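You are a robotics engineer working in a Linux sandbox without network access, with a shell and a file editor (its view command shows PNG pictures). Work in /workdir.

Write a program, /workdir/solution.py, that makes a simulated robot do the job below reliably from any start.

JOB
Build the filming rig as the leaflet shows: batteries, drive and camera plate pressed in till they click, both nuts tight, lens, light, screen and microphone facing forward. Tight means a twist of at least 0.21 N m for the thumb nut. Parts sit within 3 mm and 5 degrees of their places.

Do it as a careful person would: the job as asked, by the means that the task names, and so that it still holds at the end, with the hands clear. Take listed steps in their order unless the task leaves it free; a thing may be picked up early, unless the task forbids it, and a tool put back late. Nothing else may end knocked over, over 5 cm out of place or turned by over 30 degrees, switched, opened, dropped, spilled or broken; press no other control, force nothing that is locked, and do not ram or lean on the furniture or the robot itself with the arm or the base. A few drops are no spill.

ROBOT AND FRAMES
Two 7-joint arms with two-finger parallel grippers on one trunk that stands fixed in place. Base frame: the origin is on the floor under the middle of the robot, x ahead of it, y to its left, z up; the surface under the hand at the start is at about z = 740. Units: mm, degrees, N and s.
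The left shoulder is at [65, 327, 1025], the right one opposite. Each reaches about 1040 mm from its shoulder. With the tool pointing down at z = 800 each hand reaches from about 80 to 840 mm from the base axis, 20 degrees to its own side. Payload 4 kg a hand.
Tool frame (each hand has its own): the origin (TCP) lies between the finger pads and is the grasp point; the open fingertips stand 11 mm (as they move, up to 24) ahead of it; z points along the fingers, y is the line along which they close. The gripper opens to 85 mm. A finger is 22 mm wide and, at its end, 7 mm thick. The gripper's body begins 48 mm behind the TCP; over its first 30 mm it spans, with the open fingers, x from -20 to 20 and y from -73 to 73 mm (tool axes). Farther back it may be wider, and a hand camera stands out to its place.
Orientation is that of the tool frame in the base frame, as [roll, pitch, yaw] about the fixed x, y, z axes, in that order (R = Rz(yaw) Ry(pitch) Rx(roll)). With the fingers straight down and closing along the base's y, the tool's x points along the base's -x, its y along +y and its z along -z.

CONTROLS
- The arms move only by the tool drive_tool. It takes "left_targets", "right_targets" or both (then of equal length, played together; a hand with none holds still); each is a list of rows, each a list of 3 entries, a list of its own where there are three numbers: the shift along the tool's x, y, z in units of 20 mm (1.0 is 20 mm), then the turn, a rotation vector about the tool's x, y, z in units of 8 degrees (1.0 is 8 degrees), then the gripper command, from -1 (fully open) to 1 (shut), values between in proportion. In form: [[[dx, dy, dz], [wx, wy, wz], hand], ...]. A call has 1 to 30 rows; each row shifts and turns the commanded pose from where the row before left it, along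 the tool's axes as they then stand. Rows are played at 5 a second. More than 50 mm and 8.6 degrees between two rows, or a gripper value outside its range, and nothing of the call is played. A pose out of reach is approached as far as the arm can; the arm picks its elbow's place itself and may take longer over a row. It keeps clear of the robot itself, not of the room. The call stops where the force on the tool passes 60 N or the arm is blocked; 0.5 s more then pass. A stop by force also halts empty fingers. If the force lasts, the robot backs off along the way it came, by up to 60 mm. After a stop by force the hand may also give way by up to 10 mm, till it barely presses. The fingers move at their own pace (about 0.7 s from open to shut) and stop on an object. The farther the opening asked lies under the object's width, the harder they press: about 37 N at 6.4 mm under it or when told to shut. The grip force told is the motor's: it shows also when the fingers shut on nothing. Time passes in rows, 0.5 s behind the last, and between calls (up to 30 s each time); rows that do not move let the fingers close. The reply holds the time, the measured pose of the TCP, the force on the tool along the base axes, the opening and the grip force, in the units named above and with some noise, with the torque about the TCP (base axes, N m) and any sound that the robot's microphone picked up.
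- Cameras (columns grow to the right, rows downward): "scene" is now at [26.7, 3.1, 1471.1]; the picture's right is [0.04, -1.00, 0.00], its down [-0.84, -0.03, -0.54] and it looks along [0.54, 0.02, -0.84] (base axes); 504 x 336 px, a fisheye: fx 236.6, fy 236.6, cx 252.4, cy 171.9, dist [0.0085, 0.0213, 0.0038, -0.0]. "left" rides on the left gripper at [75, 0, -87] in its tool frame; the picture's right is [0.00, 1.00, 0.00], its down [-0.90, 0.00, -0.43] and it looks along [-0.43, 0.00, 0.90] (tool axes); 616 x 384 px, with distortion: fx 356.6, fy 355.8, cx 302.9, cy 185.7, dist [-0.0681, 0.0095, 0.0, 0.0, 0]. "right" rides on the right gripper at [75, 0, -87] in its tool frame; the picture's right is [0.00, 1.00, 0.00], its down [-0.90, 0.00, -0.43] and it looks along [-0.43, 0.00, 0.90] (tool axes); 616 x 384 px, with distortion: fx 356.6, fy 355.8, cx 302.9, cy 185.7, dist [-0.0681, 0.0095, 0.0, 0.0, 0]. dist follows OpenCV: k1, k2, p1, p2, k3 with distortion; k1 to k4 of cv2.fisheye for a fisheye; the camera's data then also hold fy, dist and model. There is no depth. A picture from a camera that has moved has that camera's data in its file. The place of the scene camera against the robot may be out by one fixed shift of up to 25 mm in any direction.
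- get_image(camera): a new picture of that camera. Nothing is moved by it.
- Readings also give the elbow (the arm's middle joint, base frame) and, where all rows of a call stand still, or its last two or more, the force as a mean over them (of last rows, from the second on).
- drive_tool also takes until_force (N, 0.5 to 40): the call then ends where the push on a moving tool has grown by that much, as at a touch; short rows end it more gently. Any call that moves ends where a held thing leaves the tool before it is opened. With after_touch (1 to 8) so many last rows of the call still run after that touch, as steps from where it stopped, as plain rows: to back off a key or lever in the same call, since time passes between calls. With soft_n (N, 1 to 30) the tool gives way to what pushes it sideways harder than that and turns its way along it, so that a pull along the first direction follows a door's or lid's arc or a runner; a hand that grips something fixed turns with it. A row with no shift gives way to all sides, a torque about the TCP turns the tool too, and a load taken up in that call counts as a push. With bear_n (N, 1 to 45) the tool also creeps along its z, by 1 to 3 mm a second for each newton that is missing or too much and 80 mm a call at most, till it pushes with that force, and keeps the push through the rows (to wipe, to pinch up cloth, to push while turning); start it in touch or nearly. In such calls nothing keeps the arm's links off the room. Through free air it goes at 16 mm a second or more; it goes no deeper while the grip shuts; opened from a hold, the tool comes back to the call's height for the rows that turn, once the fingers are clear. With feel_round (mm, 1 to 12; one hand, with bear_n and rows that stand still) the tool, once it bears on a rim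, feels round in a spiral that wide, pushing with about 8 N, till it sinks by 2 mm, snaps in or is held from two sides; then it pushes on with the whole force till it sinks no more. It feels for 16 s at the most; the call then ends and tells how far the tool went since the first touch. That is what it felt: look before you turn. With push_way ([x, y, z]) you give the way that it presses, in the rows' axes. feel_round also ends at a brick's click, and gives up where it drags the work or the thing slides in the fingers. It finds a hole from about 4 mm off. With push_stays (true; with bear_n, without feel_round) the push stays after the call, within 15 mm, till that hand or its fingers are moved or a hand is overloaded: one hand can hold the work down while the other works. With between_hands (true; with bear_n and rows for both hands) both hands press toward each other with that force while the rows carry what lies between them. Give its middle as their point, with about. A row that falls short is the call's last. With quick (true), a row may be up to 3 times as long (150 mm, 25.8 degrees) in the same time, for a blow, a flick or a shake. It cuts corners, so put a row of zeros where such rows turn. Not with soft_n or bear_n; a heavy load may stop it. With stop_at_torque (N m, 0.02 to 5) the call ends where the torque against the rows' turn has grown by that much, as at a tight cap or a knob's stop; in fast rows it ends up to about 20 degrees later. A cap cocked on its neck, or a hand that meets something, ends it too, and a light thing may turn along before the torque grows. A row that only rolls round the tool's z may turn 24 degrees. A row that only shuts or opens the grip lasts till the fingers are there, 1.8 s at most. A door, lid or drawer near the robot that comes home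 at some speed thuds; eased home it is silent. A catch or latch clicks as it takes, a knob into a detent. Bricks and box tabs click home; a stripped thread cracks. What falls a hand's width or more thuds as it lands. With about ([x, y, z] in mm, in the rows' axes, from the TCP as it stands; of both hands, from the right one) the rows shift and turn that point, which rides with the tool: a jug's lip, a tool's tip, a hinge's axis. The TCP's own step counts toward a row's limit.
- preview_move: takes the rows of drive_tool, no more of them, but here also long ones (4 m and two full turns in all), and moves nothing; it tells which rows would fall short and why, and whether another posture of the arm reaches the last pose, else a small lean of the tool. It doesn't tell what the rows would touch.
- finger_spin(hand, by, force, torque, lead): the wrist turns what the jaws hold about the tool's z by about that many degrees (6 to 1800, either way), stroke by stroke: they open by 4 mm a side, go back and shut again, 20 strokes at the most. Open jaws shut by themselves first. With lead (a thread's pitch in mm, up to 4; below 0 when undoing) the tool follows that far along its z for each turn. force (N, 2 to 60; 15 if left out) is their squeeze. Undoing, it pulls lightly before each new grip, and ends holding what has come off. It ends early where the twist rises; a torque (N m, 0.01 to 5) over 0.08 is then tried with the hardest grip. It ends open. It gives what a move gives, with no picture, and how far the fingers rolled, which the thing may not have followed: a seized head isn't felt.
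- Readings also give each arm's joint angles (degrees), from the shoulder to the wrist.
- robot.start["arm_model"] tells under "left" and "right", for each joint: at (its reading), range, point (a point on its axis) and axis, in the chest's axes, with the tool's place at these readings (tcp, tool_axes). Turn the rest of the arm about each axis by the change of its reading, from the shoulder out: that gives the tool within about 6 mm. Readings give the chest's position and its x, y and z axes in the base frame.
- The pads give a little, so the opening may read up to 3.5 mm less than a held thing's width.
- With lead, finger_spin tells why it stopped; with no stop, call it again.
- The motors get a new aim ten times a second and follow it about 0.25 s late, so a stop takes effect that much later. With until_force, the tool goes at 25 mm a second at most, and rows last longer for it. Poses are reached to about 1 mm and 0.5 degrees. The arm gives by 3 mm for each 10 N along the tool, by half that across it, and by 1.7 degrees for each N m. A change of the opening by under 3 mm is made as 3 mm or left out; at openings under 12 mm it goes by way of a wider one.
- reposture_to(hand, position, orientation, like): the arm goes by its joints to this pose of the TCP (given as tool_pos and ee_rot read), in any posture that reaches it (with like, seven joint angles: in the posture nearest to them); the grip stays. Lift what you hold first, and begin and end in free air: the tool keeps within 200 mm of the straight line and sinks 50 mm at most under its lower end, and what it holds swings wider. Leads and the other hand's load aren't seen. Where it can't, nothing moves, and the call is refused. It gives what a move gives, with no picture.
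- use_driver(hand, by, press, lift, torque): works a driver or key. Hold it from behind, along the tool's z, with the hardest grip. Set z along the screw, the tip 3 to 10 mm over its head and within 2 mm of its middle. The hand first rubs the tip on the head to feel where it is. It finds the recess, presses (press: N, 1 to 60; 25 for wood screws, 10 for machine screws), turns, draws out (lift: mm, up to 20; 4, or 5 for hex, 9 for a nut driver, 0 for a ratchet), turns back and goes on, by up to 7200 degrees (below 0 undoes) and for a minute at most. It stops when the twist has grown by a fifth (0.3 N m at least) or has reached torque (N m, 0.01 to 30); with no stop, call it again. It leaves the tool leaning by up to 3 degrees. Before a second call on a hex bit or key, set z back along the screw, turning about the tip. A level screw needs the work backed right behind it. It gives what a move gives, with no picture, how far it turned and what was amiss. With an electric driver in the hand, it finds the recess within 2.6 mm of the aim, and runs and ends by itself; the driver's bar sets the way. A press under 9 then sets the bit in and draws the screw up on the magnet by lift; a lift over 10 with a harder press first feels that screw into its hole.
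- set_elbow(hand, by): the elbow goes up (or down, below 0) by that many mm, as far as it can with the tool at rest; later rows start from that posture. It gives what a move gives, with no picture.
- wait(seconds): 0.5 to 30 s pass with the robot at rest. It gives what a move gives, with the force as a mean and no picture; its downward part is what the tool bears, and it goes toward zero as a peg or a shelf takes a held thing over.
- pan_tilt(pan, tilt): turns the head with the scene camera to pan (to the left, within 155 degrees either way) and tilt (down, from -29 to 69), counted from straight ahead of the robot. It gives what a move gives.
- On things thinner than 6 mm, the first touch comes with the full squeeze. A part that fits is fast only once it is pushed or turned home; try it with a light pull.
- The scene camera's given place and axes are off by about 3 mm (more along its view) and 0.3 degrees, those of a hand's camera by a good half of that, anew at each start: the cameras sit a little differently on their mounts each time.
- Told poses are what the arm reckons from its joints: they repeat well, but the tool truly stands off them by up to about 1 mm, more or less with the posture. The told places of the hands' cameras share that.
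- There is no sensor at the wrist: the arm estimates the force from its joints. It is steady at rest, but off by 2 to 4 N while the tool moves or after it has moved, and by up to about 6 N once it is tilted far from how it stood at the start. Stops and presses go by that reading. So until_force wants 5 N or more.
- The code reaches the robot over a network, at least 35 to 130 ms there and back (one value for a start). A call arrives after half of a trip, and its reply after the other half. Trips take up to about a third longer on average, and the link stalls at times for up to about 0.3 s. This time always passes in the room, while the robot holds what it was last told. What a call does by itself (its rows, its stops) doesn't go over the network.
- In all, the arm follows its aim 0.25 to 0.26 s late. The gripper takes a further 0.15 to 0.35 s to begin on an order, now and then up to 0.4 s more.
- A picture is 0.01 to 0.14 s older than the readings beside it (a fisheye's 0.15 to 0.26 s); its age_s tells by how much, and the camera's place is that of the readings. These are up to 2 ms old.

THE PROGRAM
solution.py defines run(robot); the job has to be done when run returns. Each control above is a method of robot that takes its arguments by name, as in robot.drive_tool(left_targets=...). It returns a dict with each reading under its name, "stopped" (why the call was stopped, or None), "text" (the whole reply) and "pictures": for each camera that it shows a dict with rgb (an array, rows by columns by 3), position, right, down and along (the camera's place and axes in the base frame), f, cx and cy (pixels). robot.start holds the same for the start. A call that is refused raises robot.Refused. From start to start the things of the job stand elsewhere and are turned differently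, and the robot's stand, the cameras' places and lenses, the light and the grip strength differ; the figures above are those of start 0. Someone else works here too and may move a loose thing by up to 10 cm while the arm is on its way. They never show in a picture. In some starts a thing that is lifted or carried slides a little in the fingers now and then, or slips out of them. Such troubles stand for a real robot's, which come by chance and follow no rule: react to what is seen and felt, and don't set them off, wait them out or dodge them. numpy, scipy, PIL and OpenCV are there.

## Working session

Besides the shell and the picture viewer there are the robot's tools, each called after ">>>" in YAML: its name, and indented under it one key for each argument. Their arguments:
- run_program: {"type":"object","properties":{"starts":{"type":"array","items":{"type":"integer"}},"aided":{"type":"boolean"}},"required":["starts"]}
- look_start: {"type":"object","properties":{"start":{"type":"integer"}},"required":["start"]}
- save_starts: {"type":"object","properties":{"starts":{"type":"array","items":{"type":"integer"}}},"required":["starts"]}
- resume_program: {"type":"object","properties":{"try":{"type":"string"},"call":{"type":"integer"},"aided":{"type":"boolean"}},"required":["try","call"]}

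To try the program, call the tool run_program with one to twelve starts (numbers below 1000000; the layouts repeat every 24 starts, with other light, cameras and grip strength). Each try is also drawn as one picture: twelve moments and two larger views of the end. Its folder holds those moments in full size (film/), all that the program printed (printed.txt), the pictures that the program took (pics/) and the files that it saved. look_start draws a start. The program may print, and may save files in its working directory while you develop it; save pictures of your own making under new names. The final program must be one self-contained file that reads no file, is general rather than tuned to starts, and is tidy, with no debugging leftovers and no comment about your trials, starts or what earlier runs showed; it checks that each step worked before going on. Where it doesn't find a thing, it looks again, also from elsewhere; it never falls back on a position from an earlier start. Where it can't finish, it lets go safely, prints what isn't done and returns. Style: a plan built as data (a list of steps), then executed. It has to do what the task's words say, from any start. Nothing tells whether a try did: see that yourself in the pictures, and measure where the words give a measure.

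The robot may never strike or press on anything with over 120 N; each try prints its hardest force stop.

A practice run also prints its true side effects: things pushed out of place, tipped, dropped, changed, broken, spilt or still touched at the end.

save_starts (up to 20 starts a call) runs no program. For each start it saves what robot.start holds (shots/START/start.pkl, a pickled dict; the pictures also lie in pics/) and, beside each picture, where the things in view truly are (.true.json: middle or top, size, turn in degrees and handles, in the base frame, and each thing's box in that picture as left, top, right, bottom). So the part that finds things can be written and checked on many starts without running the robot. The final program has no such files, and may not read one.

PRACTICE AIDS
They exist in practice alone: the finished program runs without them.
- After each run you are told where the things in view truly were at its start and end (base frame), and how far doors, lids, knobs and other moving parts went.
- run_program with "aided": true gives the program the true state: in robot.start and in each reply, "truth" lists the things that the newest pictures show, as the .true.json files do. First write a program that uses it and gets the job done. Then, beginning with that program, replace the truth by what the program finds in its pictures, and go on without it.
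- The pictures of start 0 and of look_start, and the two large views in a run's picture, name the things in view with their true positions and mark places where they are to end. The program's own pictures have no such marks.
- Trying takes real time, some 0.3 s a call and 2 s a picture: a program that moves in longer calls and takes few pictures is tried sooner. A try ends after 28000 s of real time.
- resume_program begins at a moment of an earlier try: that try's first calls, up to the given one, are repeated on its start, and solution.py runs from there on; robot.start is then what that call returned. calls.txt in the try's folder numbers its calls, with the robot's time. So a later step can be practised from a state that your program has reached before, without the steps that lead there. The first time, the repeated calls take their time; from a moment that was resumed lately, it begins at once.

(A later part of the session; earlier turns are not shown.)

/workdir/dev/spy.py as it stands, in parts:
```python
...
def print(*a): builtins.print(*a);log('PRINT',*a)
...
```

>>> run_program:
  starts: [216,217,218,219,220,221,222,223,224,225,226,227]

```text
start 216: the program ran to its end; ended at 1401 s after 656 calls; force stops 0; side effects: none; picture: runs/027_start216/film.png
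truly, at the start (base frame, mm): rig base middle [438.0, 33.0, 814.0], turned -89.0 degrees; wooden grip middle [526.0, 336.0, 798.0], turned -68.0 degrees; wooden grip middle [558.0, -233.0, 798.0], turned 106.0 degrees; video camera middle [377.0, 397.0, 784.0], turned -45.0 degrees; top bar middle [460.0, -384.0, 764.0], turned 173.0 degrees; video light middle [575.0, -162.0, 784.0], turned -173.0 degrees; warm filter middle [531.0, 425.0, 779.0], turned 1.0 degrees; sound receiver middle [582.0, 228.0, 776.0], turned 151.0 degrees; microphone cradle middle [317.0, -97.0, 770.0], turned -83.0 degrees; microphone middle [454.0, -267.0, 766.0], turned -89.0 degrees; rig battery middle [634.0, 165.0, 761.0], turned 39.0 degrees; thumb nut middle [337.0, 267.0, 755.0], turned -31.0 degrees; rig battery middle [622.0, 74.0, 761.0], turned -152.0 degrees; thumb nut middle [475.0, -308.0, 755.0], turned -86.0 degrees; video drive middle [590.0, -54.0, 778.0], turned 1.0 degrees; camera plate middle [317.0, 185.0, 758.0], turned -161.0 degrees
truly, at the end (base frame, mm): rig base middle [438.0, 34.0, 814.0], turned -89.0 degrees; wooden grip middle [416.0, 144.0, 814.0], turned -101.0 degrees; wooden grip middle [420.0, -76.0, 814.0], turned 62.0 degrees; video camera middle [400.0, 32.0, 814.0], turned -89.0 degrees; top bar middle [419.0, 34.0, 874.0], turned -89.0 degrees; video light middle [417.0, 94.0, 908.0], turned -89.0 degrees; warm filter middle [410.0, 94.0, 929.0], turned -89.0 degrees; sound receiver middle [419.0, 34.0, 900.0], turned -89.0 degrees; microphone cradle middle [420.0, -26.0, 894.0], turned -89.0 degrees; microphone middle [421.0, -27.0, 912.0], turned -89.0 degrees; rig battery middle [484.0, 49.0, 777.0], turned -89.0 degrees; thumb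 nut middle [417.0, 143.0, 879.0], turned 45.0 degrees; rig battery middle [483.0, 129.0, 777.0], turned -89.0 degrees; thumb nut middle [420.0, -77.0, 879.0], turned -42.0 degrees; video drive middle [490.0, -51.0, 794.0], turned 91.0 degrees
The rig is built.

start 217: the program ran to its end; ended at 1517 s after 705 calls; force stops 0; side effects: none; picture: runs/027_start217/film.png
truly, at the start (base frame, mm): rig base middle [493.0, -96.0, 814.0], turned -90.0 degrees; wooden grip middle [681.0, 38.0, 798.0], turned -113.0 degrees; wooden grip middle [656.0, -327.0, 798.0], turned 31.0 degrees; video camera middle [466.0, 369.0, 781.0], turned -146.0 degrees; top bar middle [353.0, -356.0, 756.0], turned -91.0 degrees; video light middle [602.0, -352.0, 784.0], turned 82.0 degrees; warm filter middle [594.0, 294.0, 779.0], turned 0.0 degrees; sound receiver middle [695.0, -77.0, 776.0], turned 160.0 degrees; microphone cradle middle [462.0, -341.0, 770.0], turned -54.0 degrees; microphone middle [542.0, -450.0, 761.0], turned -84.0 degrees; rig battery middle [593.0, 218.0, 761.0], turned 175.0 degrees; thumb nut middle [365.0, 96.0, 755.0], turned -16.0 degrees; rig battery middle [651.0, 139.0, 761.0], turned 94.0 degrees; thumb nut middle [453.0, -526.0, 755.0], turned 6.0 degrees; video drive middle [642.0, -186.0, 778.0], turned 0.0 degrees; camera plate middle [367.0, -4.0, 758.0], turned 116.0 degrees
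truly, at the end (base frame, mm): rig base middle [493.0, -96.0, 814.0], turned -90.0 degrees; wooden grip middle [474.0, 13.0, 814.0], turned 79.0 degrees; wooden grip middle [472.0, -207.0, 814.0], turned -104.0 degrees; video camera middle [455.0, -96.0, 814.0], turned -90.0 degrees; top bar middle [474.0, -97.0, 874.0], turned -90.0 degrees; video light middle [473.0, -37.0, 908.0], turned -90.0 degrees; warm filter middle [466.0, -36.0, 929.0], turned -90.0 degrees; sound receiver middle [474.0, -97.0, 900.0], turned -90.0 degrees; microphone cradle middle [473.0, -156.0, 894.0], turned 90.0 degrees; microphone middle [474.0, -157.0, 912.0], turned -90.0 degrees; rig battery middle [539.0, -2.0, 777.0], turned -90.0 degrees; thumb nut middle [473.0, 14.0, 879.0], turned 71.0 degrees; rig battery middle [539.0, -82.0, 777.0], turned -90.0 degrees; thumb nut middle [472.0, -206.0, 879.0], turned -163.0 degrees
The rig is built.

start 218: the program ran to its end; ended at 1443 s after 669 calls; force stops 0; side effects: none; picture: runs/027_start218/film.png
truly, at the start (base frame, mm): rig base middle [585.0, -140.0, 814.0], turned -90.0 degrees; wooden grip middle [631.0, 180.0, 798.0], turned 155.0 degrees; wooden grip middle [694.0, -467.0, 798.0], turned -77.0 degrees; video camera middle [508.0, 270.0, 784.0], turned -8.0 degrees; top bar middle [563.0, -586.0, 758.0], turned -16.0 degrees; video light middle [759.0, -358.0, 784.0], turned -159.0 degrees; warm filter middle [685.0, 250.0, 779.0], turned 0.0 degrees; sound receiver middle [678.0, 46.0, 776.0], turned 8.0 degrees; microphone cradle middle [530.0, -317.0, 770.0], turned -18.0 degrees; microphone middle [514.0, -434.0, 761.0], turned -52.0 degrees; rig battery middle [710.0, -12.0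, 761.0], turned -7.0 degrees; thumb nut middle [448.0, 145.0, 753.0], turned -87.0 degrees; rig battery middle [760.0, -162.0, 761.0], turned 21.0 degrees; thumb nut middle [476.0, -266.0, 755.0], turned 168.0 degrees; video drive middle [735.0, -230.0, 778.0], turned 0.0 degrees; camera plate middle [608.0, 103.0, 758.0], turned -19.0 degrees
truly, at the end (base frame, mm): rig base middle [586.0, -140.0, 814.0], turned -90.0 degrees; wooden grip middle [566.0, -31.0, 814.0], turned -118.0 degrees; wooden grip middle [567.0, -251.0, 814.0], turned 12.0 degrees; video camera middle [549.0, -141.0, 814.0], turned -90.0 degrees; top bar middle [567.0, -141.0, 874.0], turned 90.0 degrees; video light middle [566.0, -81.0, 908.0], turned -90.0 degrees; warm filter middle [559.0, -81.0, 929.0], turned -90.0 degrees; sound receiver middle [567.0, -141.0, 900.0], turned -90.0 degrees; microphone cradle middle [567.0, -201.0, 894.0], turned -90.0 degrees; microphone middle [567.0, -201.0, 912.0], turned -90.0 degrees; rig battery middle [632.0, -125.0, 777.0], turned -90.0 degrees; thumb nut middle [566.0, -31.0, 879.0], turned 33.0 degrees; rig battery middle [632.0, -45.0, 777.0], turned 91.0 degrees; thumb nut middle [567.0, -251.0, 879.0], turned -77.0 degrees; video drive middle [637.0, -225.0, 794.0], turned -90.0 degrees
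The rig is built.

start 219: the program ran to its end; ended at 1732 s after 862 calls; force stops 0; side effects: none; picture: runs/027_start219/film.png
truly, at the start (base frame, mm): rig base middle [585.0, -140.0, 814.0], turned -90.0 degrees; wooden grip middle [699.0, 176.0, 798.0], turned -144.0 degrees; wooden grip middle [736.0, -404.0, 798.0], turned -147.0 degrees; video camera middle [575.0, 174.0, 784.0], turned 171.0 degrees; top bar middle [625.0, -525.0, 766.0], turned 0.0 degrees; video light middle [790.0, -420.0, 784.0], turned -85.0 degrees; warm filter middle [685.0, 250.0, 779.0], turned 0.0 degrees; sound receiver middle [722.0, -1.0, 776.0], turned 45.0 degrees; microphone cradle middle [481.0, -449.0, 770.0], turned 142.0 degrees; microphone middle [596.0, -440.0, 766.0], turned -90.0 degrees; rig battery middle [781.0, -148.0, 761.0], turned -151.0 degrees; thumb nut middle [518.0, 279.0, 755.0], turned -150.0 degrees; rig battery middle [778.0, -276.0, 761.0], turned -161.0 degrees; thumb nut middle [466.0, -359.0, 755.0], turned 41.0 degrees; video drive middle [735.0, -230.0, 778.0], turned 0.0 degrees; camera plate middle [473.0, 63.0, 758.0], turned 98.0 degrees
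truly, at the end (base frame, mm): rig base middle [585.0, -140.0, 814.0], turned -90.0 degrees; wooden grip middle [566.0, -30.0, 814.0], turned 97.0 degrees; wooden grip middle [565.0, -250.0, 814.0], turned -104.0 degrees; video camera middle [548.0, -139.0, 814.0], turned -90.0 degrees; top bar middle [566.0, -139.0, 874.0], turned 90.0 degrees; video light middle [565.0, -79.0, 908.0], turned -90.0 degrees; warm filter middle [558.0, -79.0, 929.0], turned -90.0 degrees; sound receiver middle [566.0, -139.0, 900.0], turned -90.0 degrees; microphone cradle middle [566.0, -199.0, 894.0], turned -90.0 degrees; microphone middle [565.0, -199.0, 912.0], turned -90.0 degrees; rig battery middle [631.0, -45.0, 777.0], turned -89.0 degrees; thumb nut middle [565.0, -30.0, 879.0], turned -108.0 degrees; rig battery middle [631.0, -125.0, 777.0], turned -90.0 degrees; thumb nut middle [565.0, -250.0, 879.0], turned 101.0 degrees; video drive middle [635.0, -225.0, 794.0], turned -90.0 degrees
set the camera on its plate: the fingers did not close on the camera
stand the receiver in its shoe: stopped in row 8 (right hand): the held thing left the tool; the commanded pose is now the measured one
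The rig is built.

start 220: the program ran to its end; ended at 1547 s after 718 calls; force stops 0; side effects: none; picture: runs/027_start220/film.png
truly, at the start (base frame, mm): rig base middle [535.0, -90.0, 814.0], turned -90.0 degrees; wooden grip middle [735.0, 210.0, 798.0], turned -94.0 degrees; wooden grip middle [718.0, -319.0, 798.0], turned 85.0 degrees; video camera middle [498.0, 250.0, 784.0], turned 6.0 degrees; top bar middle [508.0, -518.0, 762.0], turned -167.0 degrees; video light middle [705.0, -386.0, 784.0], turned -43.0 degrees; warm filter middle [635.0, 300.0, 779.0], turned 0.0 degrees; sound receiver middle [726.0, 73.0, 776.0], turned 84.0 degrees; microphone cradle middle [674.0, -246.0, 770.0], turned 136.0 degrees; microphone middle [458.0, -333.0, 761.0], turned 145.0 degrees; rig battery middle [671.0, 67.0, 761.0], turned -108.0 degrees; thumb nut middle [397.0, -47.0, 752.0], turned -39.0 degrees; rig battery middle [730.0, -132.0, 761.0], turned 163.0 degrees; thumb nut middle [422.0, -208.0, 755.0], turned 52.0 degrees; video drive middle [685.0, -180.0, 778.0], turned 0.0 degrees; camera plate middle [540.0, 145.0, 758.0], turned -131.0 degrees
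truly, at the end (base frame, mm): rig base middle [536.0, -90.0, 814.0], turned -90.0 degrees; wooden grip middle [515.0, 20.0, 814.0], turned 102.0 degrees; wooden grip middle [515.0, -200.0, 814.0], turned -153.0 degrees; video camera middle [498.0, -90.0, 814.0], turned -90.0 degrees; top bar middle [516.0, -90.0, 874.0], turned 90.0 degrees; video light middle [515.0, -29.0, 908.0], turned -90.0 degrees; warm filter middle [508.0, -29.0, 929.0], turned -90.0 degrees; sound receiver middle [517.0, -90.0, 900.0], turned -90.0 degrees; microphone middle [518.0, -150.0, 912.0], turned -90.0 degrees; rig battery middle [582.0, 5.0, 777.0], turned 90.0 degrees; thumb nut middle [516.0, 20.0, 879.0], turned 81.0 degrees; thumb nut middle [516.0, -200.0, 879.0], turned 172.0 degrees; video drive middle [586.0, -175.0, 794.0], turned -90.0 degrees
lay the microphone in its cradle: the microphone is not where it was
The rig is built.

start 221: the program ran to its end; ended at 1439 s after 654 calls; force stops 0; side effects: none; picture: runs/027_start221/film.png
truly, at the start (base frame, mm): rig base middle [522.0, -39.0, 814.0], turned -97.0 degrees; wooden grip middle [767.0, 135.0, 798.0], turned -103.0 degrees; wooden grip middle [784.0, -263.0, 798.0], turned 100.0 degrees; video camera middle [578.0, 279.0, 784.0], turned 84.0 degrees; top bar middle [661.0, -540.0, 757.0], turned 6.0 degrees; video light middle [737.0, -410.0, 784.0], turned 23.0 degrees; warm filter middle [685.0, 300.0, 779.0], turned 0.0 degrees; sound receiver middle [700.0, 121.0, 776.0], turned 120.0 degrees; microphone cradle middle [568.0, -459.0, 770.0], turned 163.0 degrees; microphone middle [477.0, -270.0, 761.0], turned 43.0 degrees; rig battery middle [779.0, -36.0,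 761.0], turned 34.0 degrees; thumb nut middle [497.0, 301.0, 755.0], turned 140.0 degrees; rig battery middle [764.0, -118.0, 761.0], turned 78.0 degrees; thumb nut middle [641.0, -319.0, 755.0], turned 165.0 degrees; video drive middle [735.0, -180.0, 778.0], turned 0.0 degrees; camera plate middle [476.0, 166.0, 758.0], turned -19.0 degrees
truly, at the end (base frame, mm): rig base middle [522.0, -39.0, 814.0], turned -97.0 degrees; wooden grip middle [517.0, 73.0, 814.0], turned 144.0 degrees; wooden grip middle [488.0, -145.0, 814.0], turned -118.0 degrees; video camera middle [484.0, -33.0, 814.0], turned -98.0 degrees; top bar middle [503.0, -35.0, 874.0], turned 83.0 degrees; video light middle [509.0, 24.0, 908.0], turned -97.0 degrees; warm filter middle [502.0, 26.0, 929.0], turned 83.0 degrees; sound receiver middle [502.0, -35.0, 900.0], turned -97.0 degrees; microphone cradle middle [495.0, -95.0, 894.0], turned -97.0 degrees; microphone middle [496.0, -95.0, 912.0], turned -97.0 degrees; thumb nut middle [516.0, 73.0, 879.0], turned -171.0 degrees; rig battery middle [580.0, 50.0, 777.0], turned 83.0 degrees; thumb nut middle [488.0, -145.0, 879.0], turned -100.0 degrees; video drive middle [561.0, -129.0, 794.0], turned -97.0 degrees
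The rig is built.

start 222: the program ran to its end; ended at 1635 s after 737 calls; force stops 0; side effects: none; picture: runs/027_start222/film.png
truly, at the start (base frame, mm): rig base middle [435.0, -40.0, 814.0], turned -90.0 degrees; wooden grip middle [630.0, 249.0, 798.0], turned -45.0 degrees; wooden grip middle [573.0, -235.0, 798.0], turned -160.0 degrees; video camera middle [354.0, 373.0, 784.0], turned 162.0 degrees; top bar middle [478.0, -459.0, 764.0], turned 0.0 degrees; video light middle [601.0, -287.0, 784.0], turned -178.0 degrees; warm filter middle [535.0, 350.0, 779.0], turned 0.0 degrees; sound receiver middle [491.0, 265.0, 776.0], turned -5.0 degrees; microphone cradle middle [468.0, -224.0, 770.0], turned 30.0 degrees; microphone middle [445.0, -340.0, 766.0], turned -90.0 degrees; rig battery middle [591.0, 140.0, 761.0], turned 67.0 degrees; thumb nut middle [300.0, 165.0, 753.0], turned 60.0 degrees; rig battery middle [599.0, -43.0, 761.0], turned 75.0 degrees; thumb nut middle [298.0, -231.0, 753.0], turned -180.0 degrees; video drive middle [585.0, -130.0, 778.0], turned 0.0 degrees; camera plate middle [456.0, 142.0, 758.0], turned 65.0 degrees
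truly, at the end (base frame, mm): rig base middle [435.0, -40.0, 814.0], turned -90.0 degrees; wooden grip middle [415.0, 70.0, 814.0], turned 59.0 degrees; wooden grip middle [415.0, -150.0, 814.0], turned -160.0 degrees; video camera middle [397.0, -39.0, 814.0], turned -90.0 degrees; top bar middle [414.0, -39.0, 874.0], turned 90.0 degrees; video light middle [414.0, 20.0, 908.0], turned -91.0 degrees; warm filter middle [407.0, 21.0, 929.0], turned -91.0 degrees; sound receiver middle [415.0, -40.0, 900.0], turned -90.0 degrees; microphone cradle middle [414.0, -99.0, 894.0], turned 90.0 degrees; microphone middle [415.0, -99.0, 912.0], turned -90.0 degrees; rig battery middle [481.0, 55.0, 777.0], turned 90.0 degrees; thumb nut middle [415.0, 70.0, 879.0], turned 92.0 degrees; rig battery middle [481.0, -25.0, 777.0], turned 90.0 degrees; thumb nut middle [415.0, -150.0, 879.0], turned -135.0 degrees; video drive middle [485.0, -125.0, 794.0], turned 89.0 degrees
The rig is built.

start 223: the program ran to its end; ended at 1690 s after 817 calls; force stops 0; side effects: none; picture: runs/027_start223/film.png
truly, at the start (base frame, mm): rig base middle [435.0, 10.0, 814.0], turned -90.0 degrees; wooden grip middle [553.0, 316.0, 798.0], turned 140.0 degrees; wooden grip middle [583.0, -163.0, 798.0], turned -120.0 degrees; video camera middle [398.0, 433.0, 784.0], turned -33.0 degrees; top bar middle [455.0, -427.0, 760.0], turned 13.0 degrees; video light middle [684.0, -308.0, 753.0], turned -109.0 degrees; warm filter middle [535.0, 400.0, 779.0], turned 0.0 degrees; sound receiver middle [465.0, 303.0, 776.0], turned -59.0 degrees; microphone cradle middle [380.0, -195.0, 770.0], turned 93.0 degrees; microphone middle [411.0, -245.0, 761.0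], turned -93.0 degrees; rig battery middle [555.0, 158.0, 761.0], turned -172.0 degrees; thumb nut middle [328.0, 180.0, 755.0], turned 87.0 degrees; rig battery middle [597.0, -34.0, 761.0], turned 172.0 degrees; thumb nut middle [407.0, -320.0, 755.0], turned -170.0 degrees; video drive middle [585.0, -80.0, 778.0], turned 0.0 degrees; camera plate middle [307.0, 117.0, 758.0], turned 164.0 degrees
truly, at the end (base frame, mm): rig base middle [435.0, 10.0, 814.0], turned -90.0 degrees; wooden grip middle [414.0, 120.0, 814.0], turned -174.0 degrees; wooden grip middle [415.0, -99.0, 814.0], turned 90.0 degrees; video camera middle [397.0, 10.0, 814.0], turned -90.0 degrees; top bar middle [415.0, 11.0, 874.0], turned 90.0 degrees; video light middle [414.0, 71.0, 908.0], turned -90.0 degrees; warm filter middle [406.0, 70.0, 929.0], turned -90.0 degrees; sound receiver middle [415.0, 11.0, 900.0], turned -91.0 degrees; microphone cradle middle [415.0, -49.0, 894.0], turned -90.0 degrees; microphone middle [416.0, -48.0, 912.0], turned -90.0 degrees; rig battery middle [481.0, 105.0, 777.0], turned -90.0 degrees; thumb nut middle [415.0, 120.0, 879.0], turned 142.0 degrees; rig battery middle [481.0, 25.0, 777.0], turned 90.0 degrees; thumb nut middle [415.0, -100.0, 879.0], turned -96.0 degrees; video drive middle [485.0, -75.0, 794.0], turned -90.0 degrees
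lay the top bar on: the top bar did not come up in the fingers
lay the top bar on: stopped in row 7 (right hand): the held thing left the tool; the commanded pose is now the measured one
The rig is built.

start 224: the program ran to its end; ended at 1608 s after 742 calls; force stops 0; side effects: none; picture: runs/027_start224/film.png
truly, at the start (base frame, mm): rig base middle [535.0, -37.0, 814.0], turned -91.0 degrees; wooden grip middle [644.0, 293.0, 798.0], turned -55.0 degrees; wooden grip middle [623.0, -405.0, 798.0], turned 179.0 degrees; video camera middle [495.0, 399.0, 784.0], turned -163.0 degrees; top bar middle [608.0, -452.0, 766.0], turned -176.0 degrees; video light middle [664.0, -257.0, 784.0], turned 117.0 degrees; warm filter middle [639.0, 352.0, 779.0], turned -1.0 degrees; sound receiver middle [708.0, -83.0, 776.0], turned -54.0 degrees; microphone cradle middle [574.0, -280.0, 770.0], turned -58.0 degrees; microphone middle [542.0, -337.0, 766.0], turned -91.0 degrees; rig battery middle [578.0, 177.0, 761.0], turned -57.0 degrees; thumb nut middle [410.0, 260.0, 755.0], turned -117.0 degrees; rig battery middle [650.0, -186.0, 761.0], turned 173.0 degrees; thumb nut middle [395.0, -185.0, 752.0], turned -12.0 degrees; video drive middle [684.0, -128.0, 778.0], turned -1.0 degrees; camera plate middle [507.0, 146.0, 758.0], turned -2.0 degrees
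truly, at the end (base frame, mm): rig base middle [535.0, -37.0, 814.0], turned -91.0 degrees; wooden grip middle [517.0, 74.0, 814.0], turned 10.0 degrees; wooden grip middle [514.0, -146.0, 814.0], turned 119.0 degrees; video camera middle [498.0, -36.0, 814.0], turned -91.0 degrees; top bar middle [514.0, -36.0, 874.0], turned -91.0 degrees; video light middle [514.0, 25.0, 908.0], turned -91.0 degrees; warm filter middle [507.0, 25.0, 929.0], turned -91.0 degrees; sound receiver middle [515.0, -35.0, 900.0], turned -91.0 degrees; microphone cradle middle [514.0, -95.0, 894.0], turned 89.0 degrees; microphone middle [515.0, -95.0, 912.0], turned -91.0 degrees; thumb nut middle [517.0, 73.0, 879.0], turned -44.0 degrees; rig battery middle [581.0, -22.0, 777.0], turned 89.0 degrees; thumb nut middle [514.0, -146.0, 879.0], turned 31.0 degrees
press in the camera plate: stopped in row 7 (left hand): the held thing left the tool; the commanded pose is now the measured one
The rig is built.

start 225: the program ran to its end; ended at 1445 s after 673 calls; force stops 0; side effects: none; picture: runs/027_start225/film.png
truly, at the start (base frame, mm): rig base middle [541.0, -98.0, 814.0], turned 78.0 degrees; wooden grip middle [783.0, 118.0, 798.0], turned -72.0 degrees; wooden grip middle [791.0, -306.0, 798.0], turned 16.0 degrees; video camera middle [531.0, 336.0, 784.0], turned 53.0 degrees; top bar middle [571.0, -455.0, 766.0], turned 10.0 degrees; video light middle [694.0, -300.0, 784.0], turned -114.0 degrees; warm filter middle [685.0, 300.0, 779.0], turned 0.0 degrees; sound receiver middle [732.0, -59.0, 776.0], turned -19.0 degrees; microphone cradle middle [563.0, -344.0, 770.0], turned 93.0 degrees; microphone middle [595.0, -390.0, 766.0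], turned -90.0 degrees; rig battery middle [729.0, 132.0, 761.0], turned 95.0 degrees; thumb nut middle [445.0, 164.0, 752.0], turned -56.0 degrees; rig battery middle [642.0, 244.0, 761.0], turned -64.0 degrees; thumb nut middle [465.0, -332.0, 755.0], turned -108.0 degrees; video drive middle [735.0, -180.0, 778.0], turned 0.0 degrees; camera plate middle [608.0, 122.0, 758.0], turned -84.0 degrees
truly, at the end (base frame, mm): rig base middle [541.0, -98.0, 814.0], turned 78.0 degrees; wooden grip middle [583.0, 6.0, 814.0], turned -173.0 degrees; wooden grip middle [539.0, -210.0, 814.0], turned 139.0 degrees; video camera middle [579.0, -106.0, 814.0], turned 78.0 degrees; top bar middle [561.0, -103.0, 874.0], turned 78.0 degrees; video light middle [550.0, -161.0, 908.0], turned 78.0 degrees; warm filter middle [557.0, -163.0, 929.0], turned -102.0 degrees; sound receiver middle [561.0, -102.0, 900.0], turned 78.0 degrees; microphone cradle middle [574.0, -44.0, 894.0], turned -102.0 degrees; microphone middle [574.0, -44.0, 912.0], turned 78.0 degrees; rig battery middle [493.0, -104.0, 777.0], turned 78.0 degrees; thumb nut middle [583.0, 5.0, 879.0], turned 56.0 degrees; rig battery middle [477.0, -182.0, 777.0], turned 78.0 degrees; thumb nut middle [539.0, -210.0, 879.0], turned -31.0 degrees; video drive middle [509.0, -5.0, 794.0], turned 78.0 degrees
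The rig is built.

start 226: the program ran to its end; ended at 1812 s after 824 calls; force stops 0; side effects: none; picture: runs/027_start226/film.png
truly, at the start (base frame, mm): rig base middle [384.0, -51.0, 814.0], turned -89.0 degrees; wooden grip middle [571.0, 34.0, 798.0], turned -155.0 degrees; wooden grip middle [663.0, -241.0, 757.0], turned 87.0 degrees; video camera middle [296.0, 354.0, 784.0], turned 136.0 degrees; top bar middle [411.0, -478.0, 762.0], turned -31.0 degrees; video light middle [495.0, -249.0, 784.0], turned -113.0 degrees; warm filter middle [478.0, 340.0, 779.0], turned 1.0 degrees; sound receiver middle [483.0, -27.0, 776.0], turned -78.0 degrees; microphone cradle middle [356.0, -302.0, 770.0], turned 102.0 degrees; microphone middle [398.0, -351.0, 766.0], turned -89.0 degrees; rig battery middle [572.0, 157.0, 761.0], turned 13.0 degrees; thumb nut middle [370.0, 252.0, 755.0], turned 90.0 degrees; rig battery middle [559.0, -88.0, 761.0], turned -161.0 degrees; thumb nut middle [404.0, -248.0, 755.0], turned -19.0 degrees; video drive middle [535.0, -139.0, 778.0], turned 1.0 degrees; camera plate middle [286.0, 209.0, 758.0], turned -4.0 degrees
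truly, at the end (base frame, mm): rig base middle [384.0, -51.0, 814.0], turned -89.0 degrees; wooden grip middle [362.0, 58.0, 814.0], turned -2.0 degrees; wooden grip middle [366.0, -162.0, 814.0], turned -73.0 degrees; video camera middle [346.0, -51.0, 814.0], turned -89.0 degrees; top bar middle [363.0, -52.0, 874.0], turned 91.0 degrees; video light middle [362.0, 7.0, 908.0], turned -90.0 degrees; warm filter middle [355.0, 7.0, 929.0], turned -90.0 degrees; sound receiver middle [364.0, -52.0, 900.0], turned -89.0 degrees; microphone cradle middle [364.0, -112.0, 894.0], turned -89.0 degrees; microphone middle [365.0, -112.0, 912.0], turned -89.0 degrees; rig battery middle [429.0, 44.0, 777.0], turned 91.0 degrees; thumb nut middle [363.0, 58.0, 879.0], turned 163.0 degrees; rig battery middle [430.0, -36.0, 777.0], turned 91.0 degrees; thumb nut middle [365.0, -162.0, 879.0], turned 81.0 degrees; video drive middle [435.0, -136.0, 794.0], turned 91.0 degrees
press in the left battery: the battery did not come up in the fingers
press in the left battery: stopped in row 7 (left hand): the held thing left the tool; the commanded pose is now the measured one
The rig is built.

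start 227: the program ran to its end; ended at 1403 s after 664 calls; force stops 0; side effects: none; picture: runs/027_start227/film.png
truly, at the start (base frame, mm): rig base middle [502.0, -158.0, 814.0], turned 87.0 degrees; wooden grip middle [590.0, 145.0, 798.0], turned 71.0 degrees; wooden grip middle [677.0, -512.0, 798.0], turned -26.0 degrees; video camera middle [452.0, 228.0, 784.0], turned -94.0 degrees; top bar middle [448.0, -558.0, 765.0], turned -139.0 degrees; video light middle [647.0, -382.0, 784.0], turned -138.0 degrees; warm filter middle [588.0, 245.0, 779.0], turned -1.0 degrees; sound receiver middle [541.0, 199.0, 776.0], turned 15.0 degrees; microphone cradle middle [358.0, -280.0, 770.0], turned -151.0 degrees; microphone middle [487.0, -410.0, 761.0], turned 106.0 degrees; rig battery middle [675.0, 39.0, 761.0], turned -105.0 degrees; thumb nut middle [366.0, 30.0, 755.0], turned -127.0 degrees; rig battery middle [653.0, -38.0, 761.0], turned -50.0 degrees; thumb nut middle [358.0, -134.0, 755.0], turned 89.0 degrees; video drive middle [631.0, -235.0, 778.0], turned -1.0 degrees; camera plate middle [489.0, 104.0, 758.0], turned 137.0 degrees
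truly, at the end (base frame, mm): rig base middle [502.0, -158.0, 814.0], turned 87.0 degrees; wooden grip middle [528.0, -48.0, 814.0], turned 112.0 degrees; wooden grip middle [517.0, -268.0, 814.0], turned 120.0 degrees; video camera middle [540.0, -160.0, 814.0], turned 87.0 degrees; top bar middle [522.0, -159.0, 874.0], turned -93.0 degrees; video light middle [520.0, -219.0, 908.0], turned 87.0 degrees; warm filter middle [527.0, -220.0, 929.0], turned 87.0 degrees; sound receiver middle [522.0, -159.0, 900.0], turned 87.0 degrees; microphone cradle middle [526.0, -99.0, 894.0], turned -93.0 degrees; microphone middle [526.0, -99.0, 912.0], turned 87.0 degrees; rig battery middle [456.0, -170.0, 777.0], turned -94.0 degrees; thumb nut middle [528.0, -49.0, 879.0], turned -71.0 degrees; rig battery middle [451.0, -250.0, 777.0], turned -94.0 degrees; thumb nut middle [517.0, -268.0, 879.0], turned 176.0 degrees; video drive middle [457.0, -70.0, 794.0], turned -93.0 degrees
The rig is built.
```

```bash
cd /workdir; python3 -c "
from PIL import Image
im=Image.open('runs/027_start220/film.png');print(im.size)"
```

```text
(1280, 1000)
```

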